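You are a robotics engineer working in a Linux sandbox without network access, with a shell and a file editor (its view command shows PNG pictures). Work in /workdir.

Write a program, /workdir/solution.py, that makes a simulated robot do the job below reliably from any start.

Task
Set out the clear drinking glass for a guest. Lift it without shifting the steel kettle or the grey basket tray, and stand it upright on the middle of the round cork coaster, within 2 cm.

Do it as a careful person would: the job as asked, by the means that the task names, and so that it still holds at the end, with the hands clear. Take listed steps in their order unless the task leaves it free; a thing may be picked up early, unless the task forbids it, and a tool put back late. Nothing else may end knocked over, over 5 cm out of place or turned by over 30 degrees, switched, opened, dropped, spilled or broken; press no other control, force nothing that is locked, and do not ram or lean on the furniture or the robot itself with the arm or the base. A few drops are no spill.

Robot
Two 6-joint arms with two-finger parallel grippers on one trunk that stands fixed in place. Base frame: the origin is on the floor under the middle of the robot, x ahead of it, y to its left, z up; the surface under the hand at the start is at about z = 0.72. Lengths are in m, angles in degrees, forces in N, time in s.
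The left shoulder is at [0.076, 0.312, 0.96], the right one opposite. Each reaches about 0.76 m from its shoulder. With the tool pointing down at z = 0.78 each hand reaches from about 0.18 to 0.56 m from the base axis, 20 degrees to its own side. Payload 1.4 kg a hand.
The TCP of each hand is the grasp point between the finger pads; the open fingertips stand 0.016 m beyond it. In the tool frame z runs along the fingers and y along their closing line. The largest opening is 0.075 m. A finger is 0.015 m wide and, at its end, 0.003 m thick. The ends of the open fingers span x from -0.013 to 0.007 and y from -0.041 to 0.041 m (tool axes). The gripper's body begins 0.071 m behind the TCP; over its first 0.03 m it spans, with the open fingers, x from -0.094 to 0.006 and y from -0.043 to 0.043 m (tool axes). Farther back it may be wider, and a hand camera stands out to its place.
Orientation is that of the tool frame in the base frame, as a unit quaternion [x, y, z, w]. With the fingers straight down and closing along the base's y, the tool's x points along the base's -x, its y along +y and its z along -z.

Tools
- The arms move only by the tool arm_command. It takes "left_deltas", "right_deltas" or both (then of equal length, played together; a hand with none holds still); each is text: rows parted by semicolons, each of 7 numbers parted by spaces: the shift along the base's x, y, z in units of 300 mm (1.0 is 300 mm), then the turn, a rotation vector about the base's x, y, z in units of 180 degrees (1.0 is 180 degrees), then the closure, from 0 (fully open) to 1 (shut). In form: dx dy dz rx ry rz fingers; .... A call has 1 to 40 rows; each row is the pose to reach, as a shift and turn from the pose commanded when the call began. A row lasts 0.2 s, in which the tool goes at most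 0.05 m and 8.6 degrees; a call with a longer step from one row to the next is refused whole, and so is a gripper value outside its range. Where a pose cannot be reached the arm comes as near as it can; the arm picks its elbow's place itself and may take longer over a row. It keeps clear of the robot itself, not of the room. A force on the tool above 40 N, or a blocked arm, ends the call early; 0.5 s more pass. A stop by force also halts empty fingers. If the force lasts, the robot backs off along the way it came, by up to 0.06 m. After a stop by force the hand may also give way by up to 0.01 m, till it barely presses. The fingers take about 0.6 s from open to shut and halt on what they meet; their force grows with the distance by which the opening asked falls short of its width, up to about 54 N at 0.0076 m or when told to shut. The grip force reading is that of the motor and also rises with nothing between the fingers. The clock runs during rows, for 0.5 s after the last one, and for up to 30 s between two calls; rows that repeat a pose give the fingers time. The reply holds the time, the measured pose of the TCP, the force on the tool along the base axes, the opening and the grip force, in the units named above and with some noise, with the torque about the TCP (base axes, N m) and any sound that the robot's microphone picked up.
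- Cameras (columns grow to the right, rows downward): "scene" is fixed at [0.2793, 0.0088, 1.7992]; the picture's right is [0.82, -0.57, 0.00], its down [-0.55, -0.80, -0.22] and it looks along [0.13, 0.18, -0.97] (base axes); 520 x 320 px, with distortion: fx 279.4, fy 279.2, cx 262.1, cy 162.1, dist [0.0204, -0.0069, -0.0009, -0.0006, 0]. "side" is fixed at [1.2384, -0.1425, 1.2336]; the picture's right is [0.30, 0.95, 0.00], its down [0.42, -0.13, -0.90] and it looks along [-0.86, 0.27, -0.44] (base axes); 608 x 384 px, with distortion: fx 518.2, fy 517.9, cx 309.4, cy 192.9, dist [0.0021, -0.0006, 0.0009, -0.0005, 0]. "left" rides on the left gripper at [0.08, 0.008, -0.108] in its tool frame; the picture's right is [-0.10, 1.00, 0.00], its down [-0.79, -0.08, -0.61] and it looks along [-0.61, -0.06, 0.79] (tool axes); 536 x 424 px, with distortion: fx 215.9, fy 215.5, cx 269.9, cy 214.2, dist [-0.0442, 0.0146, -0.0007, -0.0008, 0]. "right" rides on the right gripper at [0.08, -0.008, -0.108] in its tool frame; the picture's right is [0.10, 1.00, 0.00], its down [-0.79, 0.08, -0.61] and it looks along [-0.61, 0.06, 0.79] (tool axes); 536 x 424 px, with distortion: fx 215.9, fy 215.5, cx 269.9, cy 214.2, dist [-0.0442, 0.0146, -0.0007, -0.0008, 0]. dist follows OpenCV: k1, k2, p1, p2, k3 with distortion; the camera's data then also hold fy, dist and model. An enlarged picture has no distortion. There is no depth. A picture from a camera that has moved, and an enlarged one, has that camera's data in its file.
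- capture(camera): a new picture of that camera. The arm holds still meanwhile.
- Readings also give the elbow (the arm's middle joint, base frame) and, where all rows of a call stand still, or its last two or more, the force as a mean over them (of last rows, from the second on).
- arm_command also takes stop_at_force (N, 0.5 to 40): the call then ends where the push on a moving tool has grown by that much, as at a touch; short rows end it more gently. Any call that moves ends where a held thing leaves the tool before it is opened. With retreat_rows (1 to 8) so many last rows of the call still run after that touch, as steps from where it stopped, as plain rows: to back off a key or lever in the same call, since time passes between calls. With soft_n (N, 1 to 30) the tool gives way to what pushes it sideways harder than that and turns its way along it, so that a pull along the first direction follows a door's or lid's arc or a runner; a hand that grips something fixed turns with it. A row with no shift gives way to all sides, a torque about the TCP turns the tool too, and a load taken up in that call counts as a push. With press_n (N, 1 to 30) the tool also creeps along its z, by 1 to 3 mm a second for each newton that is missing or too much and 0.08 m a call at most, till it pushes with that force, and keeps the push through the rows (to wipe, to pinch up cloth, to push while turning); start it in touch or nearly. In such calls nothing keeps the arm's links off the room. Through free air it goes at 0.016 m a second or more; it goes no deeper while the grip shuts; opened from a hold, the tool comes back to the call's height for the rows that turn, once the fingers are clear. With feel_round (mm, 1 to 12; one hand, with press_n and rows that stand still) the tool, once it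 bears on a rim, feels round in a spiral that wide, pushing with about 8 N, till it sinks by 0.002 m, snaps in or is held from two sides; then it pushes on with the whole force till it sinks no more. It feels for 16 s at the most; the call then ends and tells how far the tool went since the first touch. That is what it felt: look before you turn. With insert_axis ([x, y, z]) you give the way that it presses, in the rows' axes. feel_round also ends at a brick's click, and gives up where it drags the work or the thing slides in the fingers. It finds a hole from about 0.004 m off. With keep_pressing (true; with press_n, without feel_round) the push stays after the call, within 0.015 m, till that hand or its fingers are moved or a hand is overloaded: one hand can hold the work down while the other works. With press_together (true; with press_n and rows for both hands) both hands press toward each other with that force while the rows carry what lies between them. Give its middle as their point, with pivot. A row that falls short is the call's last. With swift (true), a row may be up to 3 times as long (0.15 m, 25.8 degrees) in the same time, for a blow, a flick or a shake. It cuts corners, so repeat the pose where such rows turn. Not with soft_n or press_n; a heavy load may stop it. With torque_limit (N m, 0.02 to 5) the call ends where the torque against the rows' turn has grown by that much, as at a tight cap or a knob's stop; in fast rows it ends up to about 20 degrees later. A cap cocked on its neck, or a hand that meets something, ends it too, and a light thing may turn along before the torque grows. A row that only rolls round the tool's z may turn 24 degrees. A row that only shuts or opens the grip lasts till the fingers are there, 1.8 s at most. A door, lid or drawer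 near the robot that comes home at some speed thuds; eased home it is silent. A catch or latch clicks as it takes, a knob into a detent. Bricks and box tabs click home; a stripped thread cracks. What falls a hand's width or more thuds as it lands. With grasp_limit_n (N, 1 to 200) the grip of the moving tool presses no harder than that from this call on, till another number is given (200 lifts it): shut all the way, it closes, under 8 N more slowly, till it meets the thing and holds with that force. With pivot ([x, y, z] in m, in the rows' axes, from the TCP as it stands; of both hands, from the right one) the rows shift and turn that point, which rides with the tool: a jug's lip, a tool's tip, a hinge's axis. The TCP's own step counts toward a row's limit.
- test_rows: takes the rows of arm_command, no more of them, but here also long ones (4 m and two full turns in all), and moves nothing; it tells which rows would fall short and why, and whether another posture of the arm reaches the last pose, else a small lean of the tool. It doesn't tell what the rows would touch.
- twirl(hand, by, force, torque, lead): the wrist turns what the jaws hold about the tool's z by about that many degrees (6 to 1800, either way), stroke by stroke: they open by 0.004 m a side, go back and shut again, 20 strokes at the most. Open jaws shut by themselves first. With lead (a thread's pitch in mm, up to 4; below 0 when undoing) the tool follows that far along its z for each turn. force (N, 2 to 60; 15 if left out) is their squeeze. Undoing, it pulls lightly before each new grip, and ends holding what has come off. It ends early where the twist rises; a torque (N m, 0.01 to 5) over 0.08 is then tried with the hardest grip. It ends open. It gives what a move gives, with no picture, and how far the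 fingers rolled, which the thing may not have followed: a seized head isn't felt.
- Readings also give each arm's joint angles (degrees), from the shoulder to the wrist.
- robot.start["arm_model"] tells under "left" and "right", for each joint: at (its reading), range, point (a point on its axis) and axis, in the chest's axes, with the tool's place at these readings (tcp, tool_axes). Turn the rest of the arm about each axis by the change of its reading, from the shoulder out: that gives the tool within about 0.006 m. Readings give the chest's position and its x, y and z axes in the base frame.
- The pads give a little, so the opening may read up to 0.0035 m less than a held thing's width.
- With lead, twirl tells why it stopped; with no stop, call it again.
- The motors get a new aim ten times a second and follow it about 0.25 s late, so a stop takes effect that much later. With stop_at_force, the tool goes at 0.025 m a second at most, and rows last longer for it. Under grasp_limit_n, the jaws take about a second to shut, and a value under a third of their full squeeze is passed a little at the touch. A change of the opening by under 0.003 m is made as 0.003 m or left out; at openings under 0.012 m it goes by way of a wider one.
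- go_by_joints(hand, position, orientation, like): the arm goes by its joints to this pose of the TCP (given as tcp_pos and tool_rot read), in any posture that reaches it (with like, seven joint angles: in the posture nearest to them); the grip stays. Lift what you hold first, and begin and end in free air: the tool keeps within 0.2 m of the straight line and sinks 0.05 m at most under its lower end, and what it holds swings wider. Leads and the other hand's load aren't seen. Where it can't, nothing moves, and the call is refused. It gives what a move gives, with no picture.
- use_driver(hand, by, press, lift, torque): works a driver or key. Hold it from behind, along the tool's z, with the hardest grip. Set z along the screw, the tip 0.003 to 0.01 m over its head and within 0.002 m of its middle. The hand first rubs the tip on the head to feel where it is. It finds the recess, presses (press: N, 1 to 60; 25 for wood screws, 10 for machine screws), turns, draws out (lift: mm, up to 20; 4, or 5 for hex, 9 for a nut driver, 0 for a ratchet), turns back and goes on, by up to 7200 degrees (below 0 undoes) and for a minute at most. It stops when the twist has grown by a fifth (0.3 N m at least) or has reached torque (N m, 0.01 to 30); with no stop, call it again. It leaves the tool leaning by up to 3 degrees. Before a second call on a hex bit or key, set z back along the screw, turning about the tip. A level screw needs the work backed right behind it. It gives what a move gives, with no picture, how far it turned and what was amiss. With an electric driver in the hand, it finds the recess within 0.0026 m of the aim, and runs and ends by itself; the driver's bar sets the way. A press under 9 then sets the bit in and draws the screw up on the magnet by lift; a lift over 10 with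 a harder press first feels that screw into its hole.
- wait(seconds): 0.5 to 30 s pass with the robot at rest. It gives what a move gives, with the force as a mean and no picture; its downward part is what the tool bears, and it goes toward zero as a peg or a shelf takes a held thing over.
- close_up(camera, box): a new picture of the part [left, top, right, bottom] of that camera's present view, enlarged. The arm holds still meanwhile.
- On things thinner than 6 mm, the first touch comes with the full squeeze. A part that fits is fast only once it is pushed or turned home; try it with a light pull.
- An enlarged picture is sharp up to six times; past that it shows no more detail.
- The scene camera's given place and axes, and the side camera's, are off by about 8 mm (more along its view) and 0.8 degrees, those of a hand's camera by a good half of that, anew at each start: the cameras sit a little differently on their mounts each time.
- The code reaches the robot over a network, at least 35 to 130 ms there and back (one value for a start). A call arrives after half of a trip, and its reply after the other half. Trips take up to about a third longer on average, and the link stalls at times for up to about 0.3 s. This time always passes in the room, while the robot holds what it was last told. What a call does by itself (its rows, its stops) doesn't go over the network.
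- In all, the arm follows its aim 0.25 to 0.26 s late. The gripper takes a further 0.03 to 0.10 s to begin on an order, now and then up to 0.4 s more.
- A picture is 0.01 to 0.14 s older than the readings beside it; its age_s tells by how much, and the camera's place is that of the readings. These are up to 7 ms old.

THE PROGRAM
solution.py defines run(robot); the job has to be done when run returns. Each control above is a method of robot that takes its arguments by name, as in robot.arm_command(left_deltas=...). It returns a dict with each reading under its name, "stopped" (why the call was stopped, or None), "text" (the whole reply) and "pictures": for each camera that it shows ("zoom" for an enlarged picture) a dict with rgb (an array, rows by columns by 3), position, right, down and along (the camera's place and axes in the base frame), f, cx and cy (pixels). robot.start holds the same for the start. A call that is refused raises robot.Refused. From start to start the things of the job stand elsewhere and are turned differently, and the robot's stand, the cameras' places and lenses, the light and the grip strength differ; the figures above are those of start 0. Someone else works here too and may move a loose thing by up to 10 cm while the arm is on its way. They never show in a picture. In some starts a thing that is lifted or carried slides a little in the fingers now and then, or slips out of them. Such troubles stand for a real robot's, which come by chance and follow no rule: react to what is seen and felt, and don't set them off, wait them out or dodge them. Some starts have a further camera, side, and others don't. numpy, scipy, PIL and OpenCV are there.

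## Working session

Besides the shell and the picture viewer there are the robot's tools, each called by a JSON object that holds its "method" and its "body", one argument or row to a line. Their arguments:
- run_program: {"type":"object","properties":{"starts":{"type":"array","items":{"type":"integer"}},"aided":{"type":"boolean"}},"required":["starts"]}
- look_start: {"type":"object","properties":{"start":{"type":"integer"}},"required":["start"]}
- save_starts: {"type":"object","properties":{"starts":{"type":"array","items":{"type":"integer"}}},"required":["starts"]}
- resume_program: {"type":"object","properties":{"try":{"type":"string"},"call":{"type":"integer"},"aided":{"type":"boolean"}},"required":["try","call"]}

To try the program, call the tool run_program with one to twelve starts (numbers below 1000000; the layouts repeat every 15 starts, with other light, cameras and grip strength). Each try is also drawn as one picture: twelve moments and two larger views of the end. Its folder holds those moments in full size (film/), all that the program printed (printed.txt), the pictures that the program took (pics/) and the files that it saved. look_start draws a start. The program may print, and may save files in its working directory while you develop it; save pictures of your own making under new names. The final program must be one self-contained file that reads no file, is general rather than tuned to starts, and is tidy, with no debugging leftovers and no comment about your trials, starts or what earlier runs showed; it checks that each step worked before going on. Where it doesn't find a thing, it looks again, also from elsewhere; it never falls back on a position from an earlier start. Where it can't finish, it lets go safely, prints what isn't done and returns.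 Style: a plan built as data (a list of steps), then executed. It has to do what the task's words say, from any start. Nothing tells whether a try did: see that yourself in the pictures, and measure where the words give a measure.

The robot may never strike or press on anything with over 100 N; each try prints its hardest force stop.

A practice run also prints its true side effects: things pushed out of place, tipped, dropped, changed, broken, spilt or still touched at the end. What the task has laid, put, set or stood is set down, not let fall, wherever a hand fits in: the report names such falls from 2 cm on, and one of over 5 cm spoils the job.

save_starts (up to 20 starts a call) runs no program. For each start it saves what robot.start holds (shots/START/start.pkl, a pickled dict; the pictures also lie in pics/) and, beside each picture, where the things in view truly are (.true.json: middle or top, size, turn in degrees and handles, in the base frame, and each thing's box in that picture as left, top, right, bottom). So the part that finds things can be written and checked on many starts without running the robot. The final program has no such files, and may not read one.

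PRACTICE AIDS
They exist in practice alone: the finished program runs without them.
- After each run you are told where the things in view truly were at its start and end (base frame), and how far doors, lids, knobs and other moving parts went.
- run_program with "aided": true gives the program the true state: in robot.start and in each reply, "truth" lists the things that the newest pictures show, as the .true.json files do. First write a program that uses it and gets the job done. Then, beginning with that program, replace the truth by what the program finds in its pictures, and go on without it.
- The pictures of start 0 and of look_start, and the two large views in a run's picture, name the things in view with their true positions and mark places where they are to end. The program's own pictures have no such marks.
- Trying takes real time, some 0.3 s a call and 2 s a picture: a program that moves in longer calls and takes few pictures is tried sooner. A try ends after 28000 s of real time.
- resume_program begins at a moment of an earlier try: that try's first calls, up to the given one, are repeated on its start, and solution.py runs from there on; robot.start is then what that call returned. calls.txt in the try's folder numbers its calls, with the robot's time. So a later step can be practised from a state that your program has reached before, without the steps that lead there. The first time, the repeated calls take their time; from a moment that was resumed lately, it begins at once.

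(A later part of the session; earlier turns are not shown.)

{"method": "run_program", "body": {
  "starts": [312,313,314,321,418,523,629,731,842,955,1067,1180]
}}

```text
start 312: the program ran to its end; ended at 77 s after 55 calls; force stops 0; side effects: none; picture: runs/023_start312/film.png
truly, at the start (base frame, m): drinking glass middle [0.589, 0.121, 0.777], turned -35.0 degrees; coaster top [0.483, -0.08, 0.726], turned -150.0 degrees; steel kettle middle [0.743, 0.154, 0.814], turned -28.0 degrees; coaster middle [0.483, -0.08, 0.723], turned -150.0 degrees; left zip lip middle [0.569, 0.017, 0.726], turned -41.0 degrees; middle zip lip middle [0.613, -0.022, 0.726], turned -41.0 degrees; right zip lip middle [0.658, -0.061, 0.726], turned -41.0 degrees; clear zip bag middle [0.655, 0.025, 0.729]; paper napkin middle [0.653, 0.022, 0.725], its own corners [[0.584, 0.028, 0.724], [0.678, -0.043, 0.725], [0.722, 0.016, 0.725], [0.628, 0.087, 0.725]], 100% lying open; paper napkin middle [0.663, 0.025, 0.724], its own corners [[0.595, 0.041, 0.724], [0.678, -0.043, 0.724], [0.731, 0.01, 0.724], [0.647, 0.093, 0.724]], 100% lying open; grey basket tray middle [0.684, 0.103, 0.754], turned -41.0 degrees; kettle lid middle [0.726, 0.163, 0.899], turned to -0.0 degrees (shut 0.0, open 82.0)
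truly, at the end (base frame, m): drinking glass middle [0.484, -0.083, 0.78], turned -63.0 degrees; coaster top [0.484, -0.082, 0.726], turned -150.0 degrees; steel kettle middle [0.743, 0.154, 0.814], turned -28.0 degrees
truly, parts that move: kettle lid turns from 0 (shut) to 82 (open) degrees: -0 at the start, -0 to -0 on the way, -0 at the end; kettle switch turns from 0 (shut) to 14 (open) degrees: 0 at the start, 0 to 0 on the way, 0 at the end
Done: the glass stands on the coaster, about 2 mm from its middle.

start 313: the program ran to its end; ended at 82 s after 57 calls; force stops 0; side effects: none; picture: runs/023_start313/film.png
truly, at the start (base frame, m): drinking glass middle [0.553, 0.157, 0.777], turned -35.0 degrees; coaster top [0.385, -0.13, 0.726], turned 0.0 degrees; steel kettle middle [0.708, 0.189, 0.814], turned -28.0 degrees; coaster middle [0.385, -0.13, 0.723], turned 0.0 degrees; left zip lip middle [0.533, 0.052, 0.726], turned -41.0 degrees; middle zip lip middle [0.578, 0.013, 0.726], turned -41.0 degrees; right zip lip middle [0.623, -0.026, 0.726], turned -41.0 degrees; clear zip bag middle [0.619, 0.06, 0.729]; paper napkin middle [0.618, 0.057, 0.725], its own corners [[0.548, 0.063, 0.724], [0.643, -0.008, 0.725], [0.687, 0.051, 0.725], [0.593, 0.122, 0.725]], 100% lying open; paper napkin middle [0.627, 0.061, 0.724], its own corners [[0.559, 0.076, 0.724], [0.643, -0.007, 0.724], [0.695, 0.045, 0.724], [0.612, 0.128, 0.724]], 100% lying open; grey basket tray middle [0.648, 0.138, 0.754], turned -41.0 degrees
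truly, at the end (base frame, m): drinking glass middle [0.385, -0.131, 0.78], turned -72.0 degrees; coaster top [0.386, -0.132, 0.726], turned 1.0 degrees; steel kettle middle [0.708, 0.189, 0.814], turned -28.0 degrees
truly, parts that move: kettle lid turns from 0 (shut) to 82 (open) degrees: -0 at the start, -0 to -0 on the way, -0 at the end; kettle switch turns from 0 (shut) to 14 (open) degrees: 0 at the start, 0 to 0 on the way, 0 at the end
Done: the glass stands on the coaster, about 2 mm from its middle.

start 314: the program ran to its end; ended at 146 s after 106 calls; force stops 0; side effects: none; picture: runs/023_start314/film.png
truly, at the start (base frame, m): drinking glass middle [0.589, 0.121, 0.777], turned -35.0 degrees; coaster top [0.556, -0.204, 0.726], turned -124.0 degrees; steel kettle middle [0.743, 0.154, 0.814], turned -28.0 degrees; coaster middle [0.556, -0.204, 0.723], turned -124.0 degrees; left zip lip middle [0.569, 0.017, 0.726], turned -41.0 degrees; middle zip lip middle [0.613, -0.022, 0.726], turned -41.0 degrees
truly, at the end (base frame, m): drinking glass middle [0.557, -0.206, 0.78], turned -69.0 degrees; coaster top [0.558, -0.204, 0.726], turned -124.0 degrees; steel kettle middle [0.743, 0.154, 0.814], turned -28.0 degrees
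truly, parts that move: kettle lid turns from 0 (shut) to 82 (open) degrees: -0 at the start, -0 to -0 on the way, -0 at the end; kettle switch turns from 0 (shut) to 14 (open) degrees: 0 at the start, 0 to 0 on the way, 0 at the end
Could not approach the glass: the glass does not stand where it was seen.
Done: the glass stands on the coaster, about 2 mm from its middle.

start 321: the program ran to its end; ended at 71 s after 54 calls; force stops 0; side effects: none; picture: runs/023_start321/film.png
truly, at the start (base frame, m): drinking glass middle [0.552, -0.331, 0.777], turned -80.0 degrees; coaster top [0.282, -0.387, 0.726], turned -1.0 degrees; steel kettle middle [0.684, -0.417, 0.814], turned -73.0 degrees; coaster middle [0.282, -0.387, 0.723], turned -1.0 degrees; clear zip bag middle [0.531, -0.445, 0.729]; paper napkin middle [0.527, -0.447, 0.725], its own corners [[0.482, -0.393, 0.724], [0.499, -0.51, 0.725], [0.572, -0.5, 0.725], [0.555, -0.383, 0.725]], 100% lying open; paper napkin middle [0.53, -0.443, 0.724], its own corners [[0.487, -0.389, 0.724], [0.499, -0.506, 0.724], [0.573, -0.498, 0.724], [0.56, -0.381, 0.724]], 100% lying open; paper napkin middle [0.536, -0.451, 0.724], its own corners [[0.499, -0.392, 0.724], [0.499, -0.51, 0.724], [0.573, -0.51, 0.724], [0.573, -0.392, 0.724]], 100% lying open; kettle lid middle [0.679, -0.399, 0.899], turned to -0.0 degrees (shut 0.0, open 82.0); grey basket tray middle [0.606, -0.411, 0.754], turned -86.0 degrees; kettle switch middle [0.707, -0.491, 0.905], turned to 0.0 degrees (shut 0.0, open 14.0)
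truly, at the end (base frame, m): drinking glass middle [0.281, -0.386, 0.78], turned -134.0 degrees; coaster top [0.283, -0.388, 0.726], turned -1.0 degrees; steel kettle middle [0.684, -0.417, 0.814], turned -73.0 degrees; coaster middle [0.283, -0.388, 0.723], turned -1.0 degrees; middle zip lip middle [0.468, -0.45, 0.726], turned -86.0 degrees; left zip lip middle [0.464, -0.39, 0.726], turned -86.0 degrees; left bag zip middle [0.464, -0.39, 0.724], turned -86.0 degrees; clear zip bag middle [0.531, -0.445, 0.729]; paper napkin middle [0.527, -0.447, 0.725], its own corners [[0.482, -0.393, 0.724], [0.499, -0.51, 0.725], [0.572, -0.5, 0.725], [0.555, -0.383, 0.725]], 100% lying open; paper napkin middle [0.53, -0.443, 0.724], its own corners [[0.487, -0.389, 0.724], [0.499, -0.506, 0.724], [0.573, -0.498, 0.724], [0.56, -0.381, 0.724]], 100% lying open; paper napkin middle [0.536, -0.451, 0.724], its own corners [[0.499, -0.392, 0.724], [0.499, -0.51, 0.724], [0.573, -0.51, 0.724], [0.573, -0.392, 0.724]], 100% lying open
truly, parts that move: kettle lid turns from 0 (shut) to 82 (open) degrees: -0 at the start, -0 to -0 on the way, -0 at the end; kettle switch turns from 0 (shut) to 14 (open) degrees: 0 at the start, 0 to 0 on the way, 0 at the end
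Done: the glass stands on the coaster, about 3 mm from its middle.

start 418: the program ran to its end; ended at 72 s after 53 calls; force stops 0; side effects: none; picture: runs/023_start418/film.png
truly, at the start (base frame, m): drinking glass middle [0.553, 0.157, 0.777], turned -35.0 degrees; coaster top [0.385, -0.13, 0.726], turned 0.0 degrees; steel kettle middle [0.708, 0.189, 0.814], turned -28.0 degrees; coaster middle [0.385, -0.13, 0.723], turned 0.0 degrees; left zip lip middle [0.533, 0.052, 0.726], turned -41.0 degrees; middle zip lip middle [0.578, 0.013, 0.726], turned -41.0 degrees
truly, at the end (base frame, m): drinking glass middle [0.38, -0.129, 0.78], turned -73.0 degrees; coaster top [0.385, -0.131, 0.726], turned 1.0 degrees; steel kettle middle [0.708, 0.189, 0.814], turned -28.0 degrees
truly, parts that move: kettle lid turns from 0 (shut) to 82 (open) degrees: -0 at the start, -0 to -0 on the way, -0 at the end; kettle switch turns from 0 (shut) to 14 (open) degrees: 0 at the start, 0 to 0 on the way, 0 at the end
Done: the glass stands on the coaster, about 5 mm from its middle.

start 523: the program ran to its end; ended at 77 s after 57 calls; force stops 0; side effects: none; picture: runs/023_start523/film.png
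truly, at the start (base frame, m): drinking glass middle [0.553, 0.157, 0.777], turned -35.0 degrees; coaster top [0.385, -0.13, 0.726], turned 0.0 degrees; steel kettle middle [0.708, 0.189, 0.814], turned -28.0 degrees; coaster middle [0.385, -0.13, 0.723], turned 0.0 degrees; left zip lip middle [0.533, 0.052, 0.726], turned -41.0 degrees; middle zip lip middle [0.578, 0.013, 0.726], turned -41.0 degrees; clear zip bag middle [0.619, 0.06, 0.729]; paper napkin middle [0.618, 0.057, 0.725], its own corners [[0.548, 0.063, 0.724], [0.643, -0.008, 0.725], [0.687, 0.051, 0.725], [0.593, 0.122, 0.725]], 100% lying open; paper napkin middle [0.627, 0.061, 0.724], its own corners [[0.559, 0.076, 0.724], [0.643, -0.007, 0.724], [0.695, 0.045, 0.724], [0.612, 0.128, 0.724]], 100% lying open; grey basket tray middle [0.648, 0.138, 0.754], turned -41.0 degrees
truly, at the end (base frame, m): drinking glass middle [0.385, -0.132, 0.78], turned -72.0 degrees; coaster top [0.386, -0.131, 0.726], turned 1.0 degrees; steel kettle middle [0.708, 0.189, 0.814], turned -28.0 degrees
truly, parts that move: kettle lid turns from 0 (shut) to 82 (open) degrees: -0 at the start, -0 to -0 on the way, -0 at the end; kettle switch turns from 0 (shut) to 14 (open) degrees: 0 at the start, 0 to 0 on the way, 0 at the end
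Done: the glass stands on the coaster, about 2 mm from its middle.

start 629: the program ran to its end; ended at 157 s after 111 calls; force stops 0; side effects: none; picture: runs/023_start629/film.png
truly, at the start (base frame, m): drinking glass middle [0.589, 0.121, 0.777], turned -35.0 degrees; coaster top [0.556, -0.204, 0.726], turned -124.0 degrees; steel kettle middle [0.743, 0.154, 0.814], turned -28.0 degrees; coaster middle [0.556, -0.204, 0.723], turned -124.0 degrees; left zip lip middle [0.569, 0.017, 0.726], turned -41.0 degrees; middle zip lip middle [0.613, -0.022, 0.726], turned -41.0 degrees; right zip lip middle [0.658, -0.061, 0.726], turned -41.0 degrees; clear zip bag middle [0.655, 0.025, 0.729]; paper napkin middle [0.653, 0.022, 0.725], its own corners [[0.584, 0.028, 0.724], [0.678, -0.043, 0.725], [0.722, 0.016, 0.725], [0.628, 0.087, 0.725]], 100% lying open; paper napkin middle [0.663, 0.025, 0.724], its own corners [[0.595, 0.041, 0.724], [0.678, -0.043, 0.724], [0.731, 0.01, 0.724], [0.647, 0.093, 0.724]], 100% lying open; grey basket tray middle [0.684, 0.103, 0.754], turned -41.0 degrees
truly, at the end (base frame, m): drinking glass middle [0.557, -0.207, 0.78], turned -80.0 degrees; coaster top [0.558, -0.204, 0.726], turned -124.0 degrees; steel kettle middle [0.743, 0.154, 0.814], turned -28.0 degrees
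truly, parts that move: kettle lid turns from 0 (shut) to 82 (open) degrees: -0 at the start, -0 to -0 on the way, -0 at the end; kettle switch turns from 0 (shut) to 14 (open) degrees: 0 at the start, 0 to 0 on the way, 0 at the end
Could not approach the glass: the glass does not stand where it was seen.
Done: the glass stands on the coaster, about 4 mm from its middle.

start 731: the program ran to its end; ended at 80 s after 54 calls; force stops 0; side effects: none; picture: runs/023_start731/film.png
truly, at the start (base frame, m): drinking glass middle [0.589, 0.121, 0.777], turned -35.0 degrees; coaster top [0.449, -0.17, 0.726], turned 117.0 degrees; steel kettle middle [0.743, 0.154, 0.814], turned -28.0 degrees; coaster middle [0.449, -0.17, 0.723], turned 117.0 degrees; left zip lip middle [0.569, 0.017, 0.726], turned -41.0 degrees; middle zip lip middle [0.613, -0.022, 0.726], turned -41.0 degrees; right zip lip middle [0.658, -0.061, 0.726], turned -41.0 degrees; clear zip bag middle [0.655, 0.025, 0.729]; paper napkin middle [0.653, 0.022, 0.725], its own corners [[0.584, 0.028, 0.724], [0.678, -0.043, 0.725], [0.722, 0.016, 0.725], [0.628, 0.087, 0.725]], 100% lying open; paper napkin middle [0.663, 0.025, 0.724], its own corners [[0.595, 0.041, 0.724], [0.678, -0.043, 0.724], [0.731, 0.01, 0.724], [0.647, 0.093, 0.724]], 100% lying open; grey basket tray middle [0.684, 0.103, 0.754], turned -41.0 degrees
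truly, at the end (base frame, m): drinking glass middle [0.45, -0.172, 0.78], turned -71.0 degrees; coaster top [0.449, -0.171, 0.726], turned 117.0 degrees; steel kettle middle [0.743, 0.154, 0.814], turned -28.0 degrees
truly, parts that move: kettle lid turns from 0 (shut) to 82 (open) degrees: -0 at the start, -0 to -0 on the way, -0 at the end; kettle switch turns from 0 (shut) to 14 (open) degrees: 0 at the start, 0 to 0 on the way, 0 at the end
Done: the glass stands on the coaster, about 1 mm from its middle.

start 842: the program ran to its end; ended at 137 s after 100 calls; force stops 0; side effects: none; picture: runs/023_start842/film.png
truly, at the start (base frame, m): drinking glass middle [0.589, 0.121, 0.777], turned -35.0 degrees; coaster top [0.486, -0.192, 0.726], turned 16.0 degrees; steel kettle middle [0.743, 0.154, 0.814], turned -28.0 degrees; coaster middle [0.486, -0.192, 0.723], turned 16.0 degrees; left zip lip middle [0.569, 0.017, 0.726], turned -41.0 degrees; middle zip lip middle [0.613, -0.022, 0.726], turned -41.0 degrees; right zip lip middle [0.658, -0.061, 0.726], turned -41.0 degrees; clear zip bag middle [0.655, 0.025, 0.729]; paper napkin middle [0.653, 0.022, 0.725], its own corners [[0.584, 0.028, 0.724], [0.678, -0.043, 0.725], [0.722, 0.016, 0.725], [0.628, 0.087, 0.725]], 100% lying open; paper napkin middle [0.653, 0.026, 0.724], its own corners [[0.584, 0.034, 0.724], [0.675, -0.04, 0.724], [0.722, 0.018, 0.724], [0.63, 0.092, 0.724]], 100% lying open; paper napkin middle [0.663, 0.025, 0.724], its own corners [[0.595, 0.041, 0.724], [0.678, -0.043, 0.724], [0.731, 0.01, 0.724], [0.647, 0.093, 0.724]], 100% lying open; grey basket tray middle [0.684, 0.103, 0.754], turned -41.0 degrees
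truly, at the end (base frame, m): drinking glass middle [0.488, -0.192, 0.78], turned -72.0 degrees; coaster top [0.489, -0.192, 0.726], turned 16.0 degrees; steel kettle middle [0.743, 0.154, 0.814], turned -28.0 degrees
truly, parts that move: kettle lid turns from 0 (shut) to 82 (open) degrees: -0 at the start, -0 to -0 on the way, -0 at the end; kettle switch turns from 0 (shut) to 14 (open) degrees: 0 at the start, 0 to 0 on the way, 0 at the end
Done: the glass stands on the coaster, about 3 mm from its middle.

start 955: the program ran to its end; ended at 77 s after 57 calls; force stops 0; side effects: none; picture: runs/023_start955/film.png
truly, at the start (base frame, m): drinking glass middle [0.518, 0.121, 0.777], turned -35.0 degrees; coaster top [0.421, -0.182, 0.726], turned -12.0 degrees; steel kettle middle [0.673, 0.154, 0.814], turned -28.0 degrees; coaster middle [0.421, -0.182, 0.723], turned -12.0 degrees; left zip lip middle [0.498, 0.017, 0.726], turned -41.0 degrees; middle zip lip middle [0.543, -0.022, 0.726], turned -41.0 degrees; clear zip bag middle [0.584, 0.025, 0.729]; paper napkin middle [0.582, 0.022, 0.725], its own corners [[0.513, 0.028, 0.724], [0.607, -0.043, 0.725], [0.652, 0.016, 0.725], [0.557, 0.087, 0.725]], 100% lying open; paper napkin middle [0.592, 0.025, 0.724], its own corners [[0.524, 0.041, 0.724], [0.608, -0.043, 0.724], [0.66, 0.01, 0.724], [0.576, 0.093, 0.724]], 100% lying open; grey basket tray middle [0.613, 0.103, 0.754], turned -41.0 degrees; kettle lid middle [0.656, 0.163, 0.899], turned to -0.0 degrees (shut 0.0, open 82.0)
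truly, at the end (base frame, m): drinking glass middle [0.415, -0.175, 0.78], turned -67.0 degrees; coaster top [0.421, -0.182, 0.726], turned -12.0 degrees; steel kettle middle [0.673, 0.154, 0.814], turned -28.0 degrees
truly, parts that move: kettle lid turns from 0 (shut) to 82 (open) degrees: -0 at the start, -0 to -0 on the way, -0 at the end; kettle switch turns from 0 (shut) to 14 (open) degrees: 0 at the start, 0 to 0 on the way, 0 at the end
Done: the glass stands on the coaster, about 8 mm from its middle.

start 1067: the program ran to its end; ended at 211 s after 145 calls; force stops 0; side effects: none; picture: runs/023_start1067/film.png
truly, at the start (base frame, m): drinking glass middle [0.589, 0.121, 0.777], turned -35.0 degrees; coaster top [0.486, -0.192, 0.726], turned 16.0 degrees; steel kettle middle [0.743, 0.154, 0.814], turned -28.0 degrees; coaster middle [0.486, -0.192, 0.723], turned 16.0 degrees; left zip lip middle [0.569, 0.017, 0.726], turned -41.0 degrees; middle zip lip middle [0.613, -0.022, 0.726], turned -41.0 degrees; right zip lip middle [0.658, -0.061, 0.726], turned -41.0 degrees; clear zip bag middle [0.655, 0.025, 0.729]; paper napkin middle [0.653, 0.022, 0.725], its own corners [[0.584, 0.028, 0.724], [0.678, -0.043, 0.725], [0.722, 0.016, 0.725], [0.628, 0.087, 0.725]], 100% lying open; paper napkin middle [0.653, 0.026, 0.724], its own corners [[0.584, 0.034, 0.724], [0.675, -0.04, 0.724], [0.722, 0.018, 0.724], [0.63, 0.092, 0.724]], 100% lying open; paper napkin middle [0.663, 0.025, 0.724], its own corners [[0.595, 0.041, 0.724], [0.678, -0.043, 0.724], [0.731, 0.01, 0.724], [0.647, 0.093, 0.724]], 100% lying open
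truly, at the end (base frame, m): drinking glass middle [0.486, -0.194, 0.78], turned -85.0 degrees; coaster top [0.488, -0.192, 0.726], turned 16.0 degrees; steel kettle middle [0.743, 0.154, 0.814], turned -28.0 degrees
truly, parts that move: kettle lid turns from 0 (shut) to 82 (open) degrees: -0 at the start, -0 to -0 on the way, -0 at the end; kettle switch turns from 0 (shut) to 14 (open) degrees: 0 at the start, 0 to 0 on the way, 0 at the end
Could not raise the glass: the glass has slid down in the fingers.
Could not approach the glass: the glass does not stand where it was seen.
Done: the glass stands on the coaster, about 4 mm from its middle.

start 1180: the program ran to its end; ended at 225 s after 150 calls; force stops 0; side effects: none; picture: runs/023_start1180/film.png
truly, at the start (base frame, m): drinking glass middle [0.518, 0.121, 0.777], turned -35.0 degrees; coaster top [0.421, -0.182, 0.726], turned -12.0 degrees; steel kettle middle [0.673, 0.154, 0.814], turned -28.0 degrees; coaster middle [0.421, -0.182, 0.723], turned -12.0 degrees; left zip lip middle [0.498, 0.017, 0.726], turned -41.0 degrees; middle zip lip middle [0.543, -0.022, 0.726], turned -41.0 degrees; right zip lip middle [0.588, -0.061, 0.726], turned -41.0 degrees; clear zip bag middle [0.584, 0.025, 0.729]; paper napkin middle [0.582, 0.022, 0.725], its own corners [[0.513, 0.028, 0.724], [0.607, -0.043, 0.725], [0.652, 0.016, 0.725], [0.557, 0.087, 0.725]], 100% lying open; paper napkin middle [0.582, 0.026, 0.724], its own corners [[0.513, 0.034, 0.724], [0.605, -0.04, 0.724], [0.651, 0.018, 0.724], [0.559, 0.092, 0.724]], 100% lying open; paper napkin middle [0.592, 0.025, 0.724], its own corners [[0.524, 0.041, 0.724], [0.608, -0.043, 0.724], [0.66, 0.01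, 0.724], [0.576, 0.093, 0.724]], 100% lying open; grey basket tray middle [0.613, 0.103, 0.754], turned -41.0 degrees; kettle lid middle [0.656, 0.163, 0.899], turned to -0.0 degrees (shut 0.0, open 82.0)
truly, at the end (base frame, m): drinking glass middle [0.422, -0.184, 0.78], turned -77.0 degrees; coaster top [0.421, -0.183, 0.726], turned -12.0 degrees; steel kettle middle [0.673, 0.154, 0.814], turned -28.0 degrees
truly, parts that move: kettle lid turns from 0 (shut) to 82 (open) degrees: -0 at the start, -0 to -0 on the way, -0 at the end; kettle switch turns from 0 (shut) to 14 (open) degrees: 0 at the start, 0 to 0 on the way, 0 at the end
Could not raise the glass: the glass has slid down in the fingers.
Could not lift the glass: the glass has slid down in the fingers.
Could not raise the glass: the glass has slid down in the fingers.
Could not line the glass up: the left arm was stopped (stopped in row 4 (left hand): the held thing left the tool; the commanded pose is now the measured one).
Done: the glass stands on the coaster, about 2 mm from its middle.
```

View /workdir/runs/023_start1180/film.png

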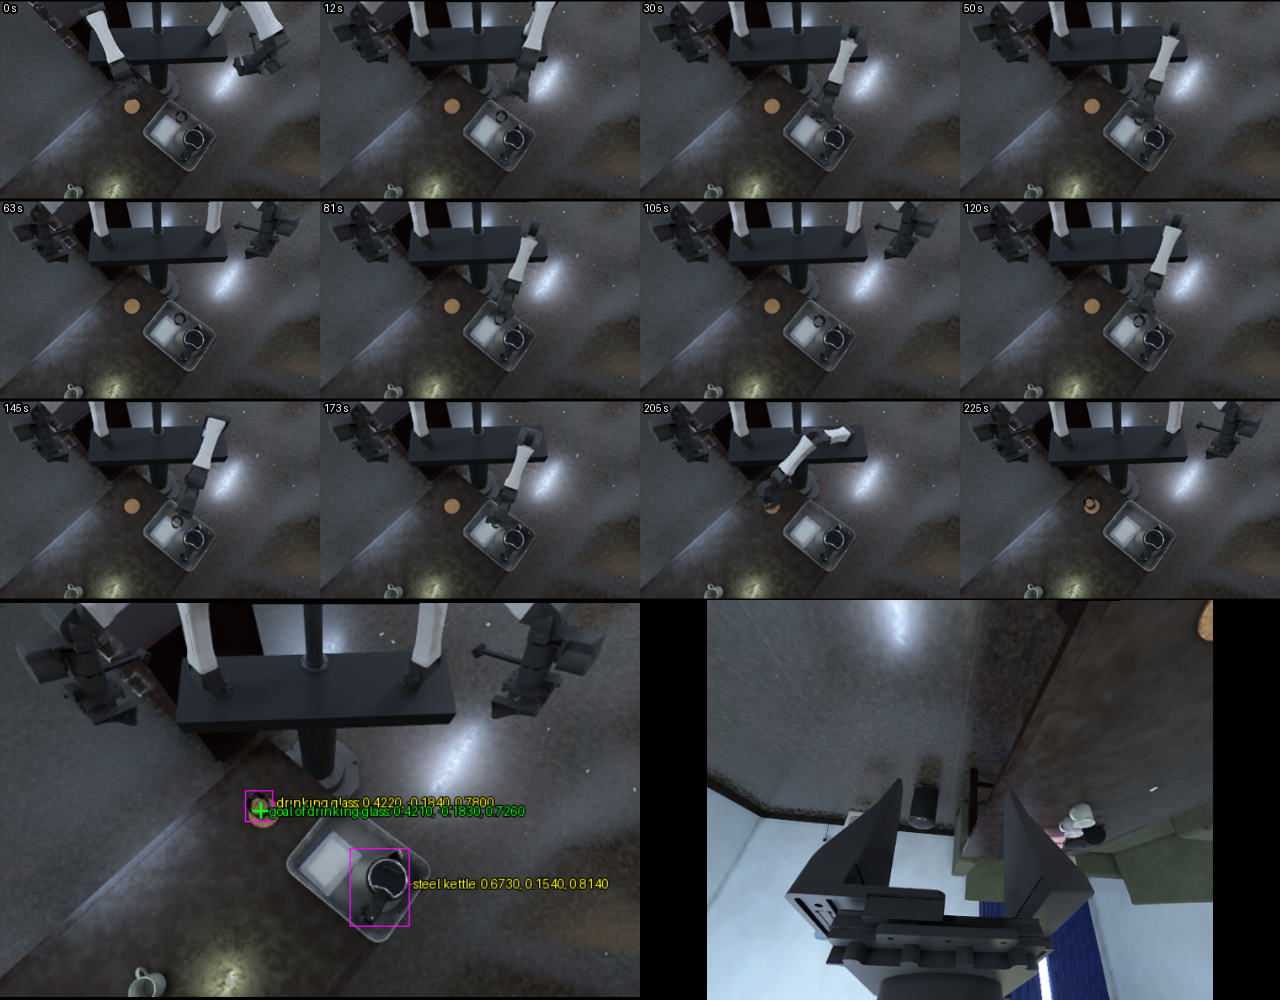

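```bash
cd /workdir && ls runs/023_start1180/pics | grep png | tail -36 | tr '\n' ' '; echo; cut -c1-100 runs/023_start1180/calls.txt | sed -n 95,125p | tr '\n' ';'; cmp solution.py runs/023_start1180/solution.py && echo same
```

```text
096_zoom.png 097_zoom.png 100_zoom.png 102_zoom.png 104_zoom.png 106_zoom.png 109_zoom.png 111_zoom.png 113_zoom.png 116_zoom.png 118_zoom.png 124_scene.png 125_zoom.png 127_zoom.png 128_zoom.png 131_zoom.png 132_zoom.png 134_zoom.png 136_zoom.png 138_zoom.png 141_zoom.png 143_zoom.png 145_zoom.png 147_zoom.png 150_zoom.png 152_zoom.png 153_left.png 155_zoom.png 157_left.png 159_zoom.png 160_left.png 167_zoom.png 169_zoom.png 175_scene.png 176_zoom.png 177_zoom.png 
95 135.8 s arm_command;96 136.0 s close_up;97 139.2 s arm_command;98 139.3 s close_up;99 142.9 s arm_command;100 144.8 s arm_command;101 149.8 s arm_command;102 151.7 s arm_command;103 151.8 s capture;104 153.0 s close_up;105 158.2 s arm_command;106 158.4 s close_up;107 159.8 s close_up;108 162.8 s arm_command;109 163.0 s close_up;110 164.5 s close_up;111 166.7 s arm_command;112 166.9 s close_up;113 169.0 s arm_command;114 169.1 s close_up;115 170.9 s arm_command;116 171.1 s close_up;117 172.9 s arm_command;118 173.1 s close_up;119 175.1 s arm_command;120 175.3 s close_up;121 178.6 s arm_command;122 178.8 s close_up;123 181.5 s arm_command;124 181.7 s close_up;125 184.8 s arm_command;same
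```

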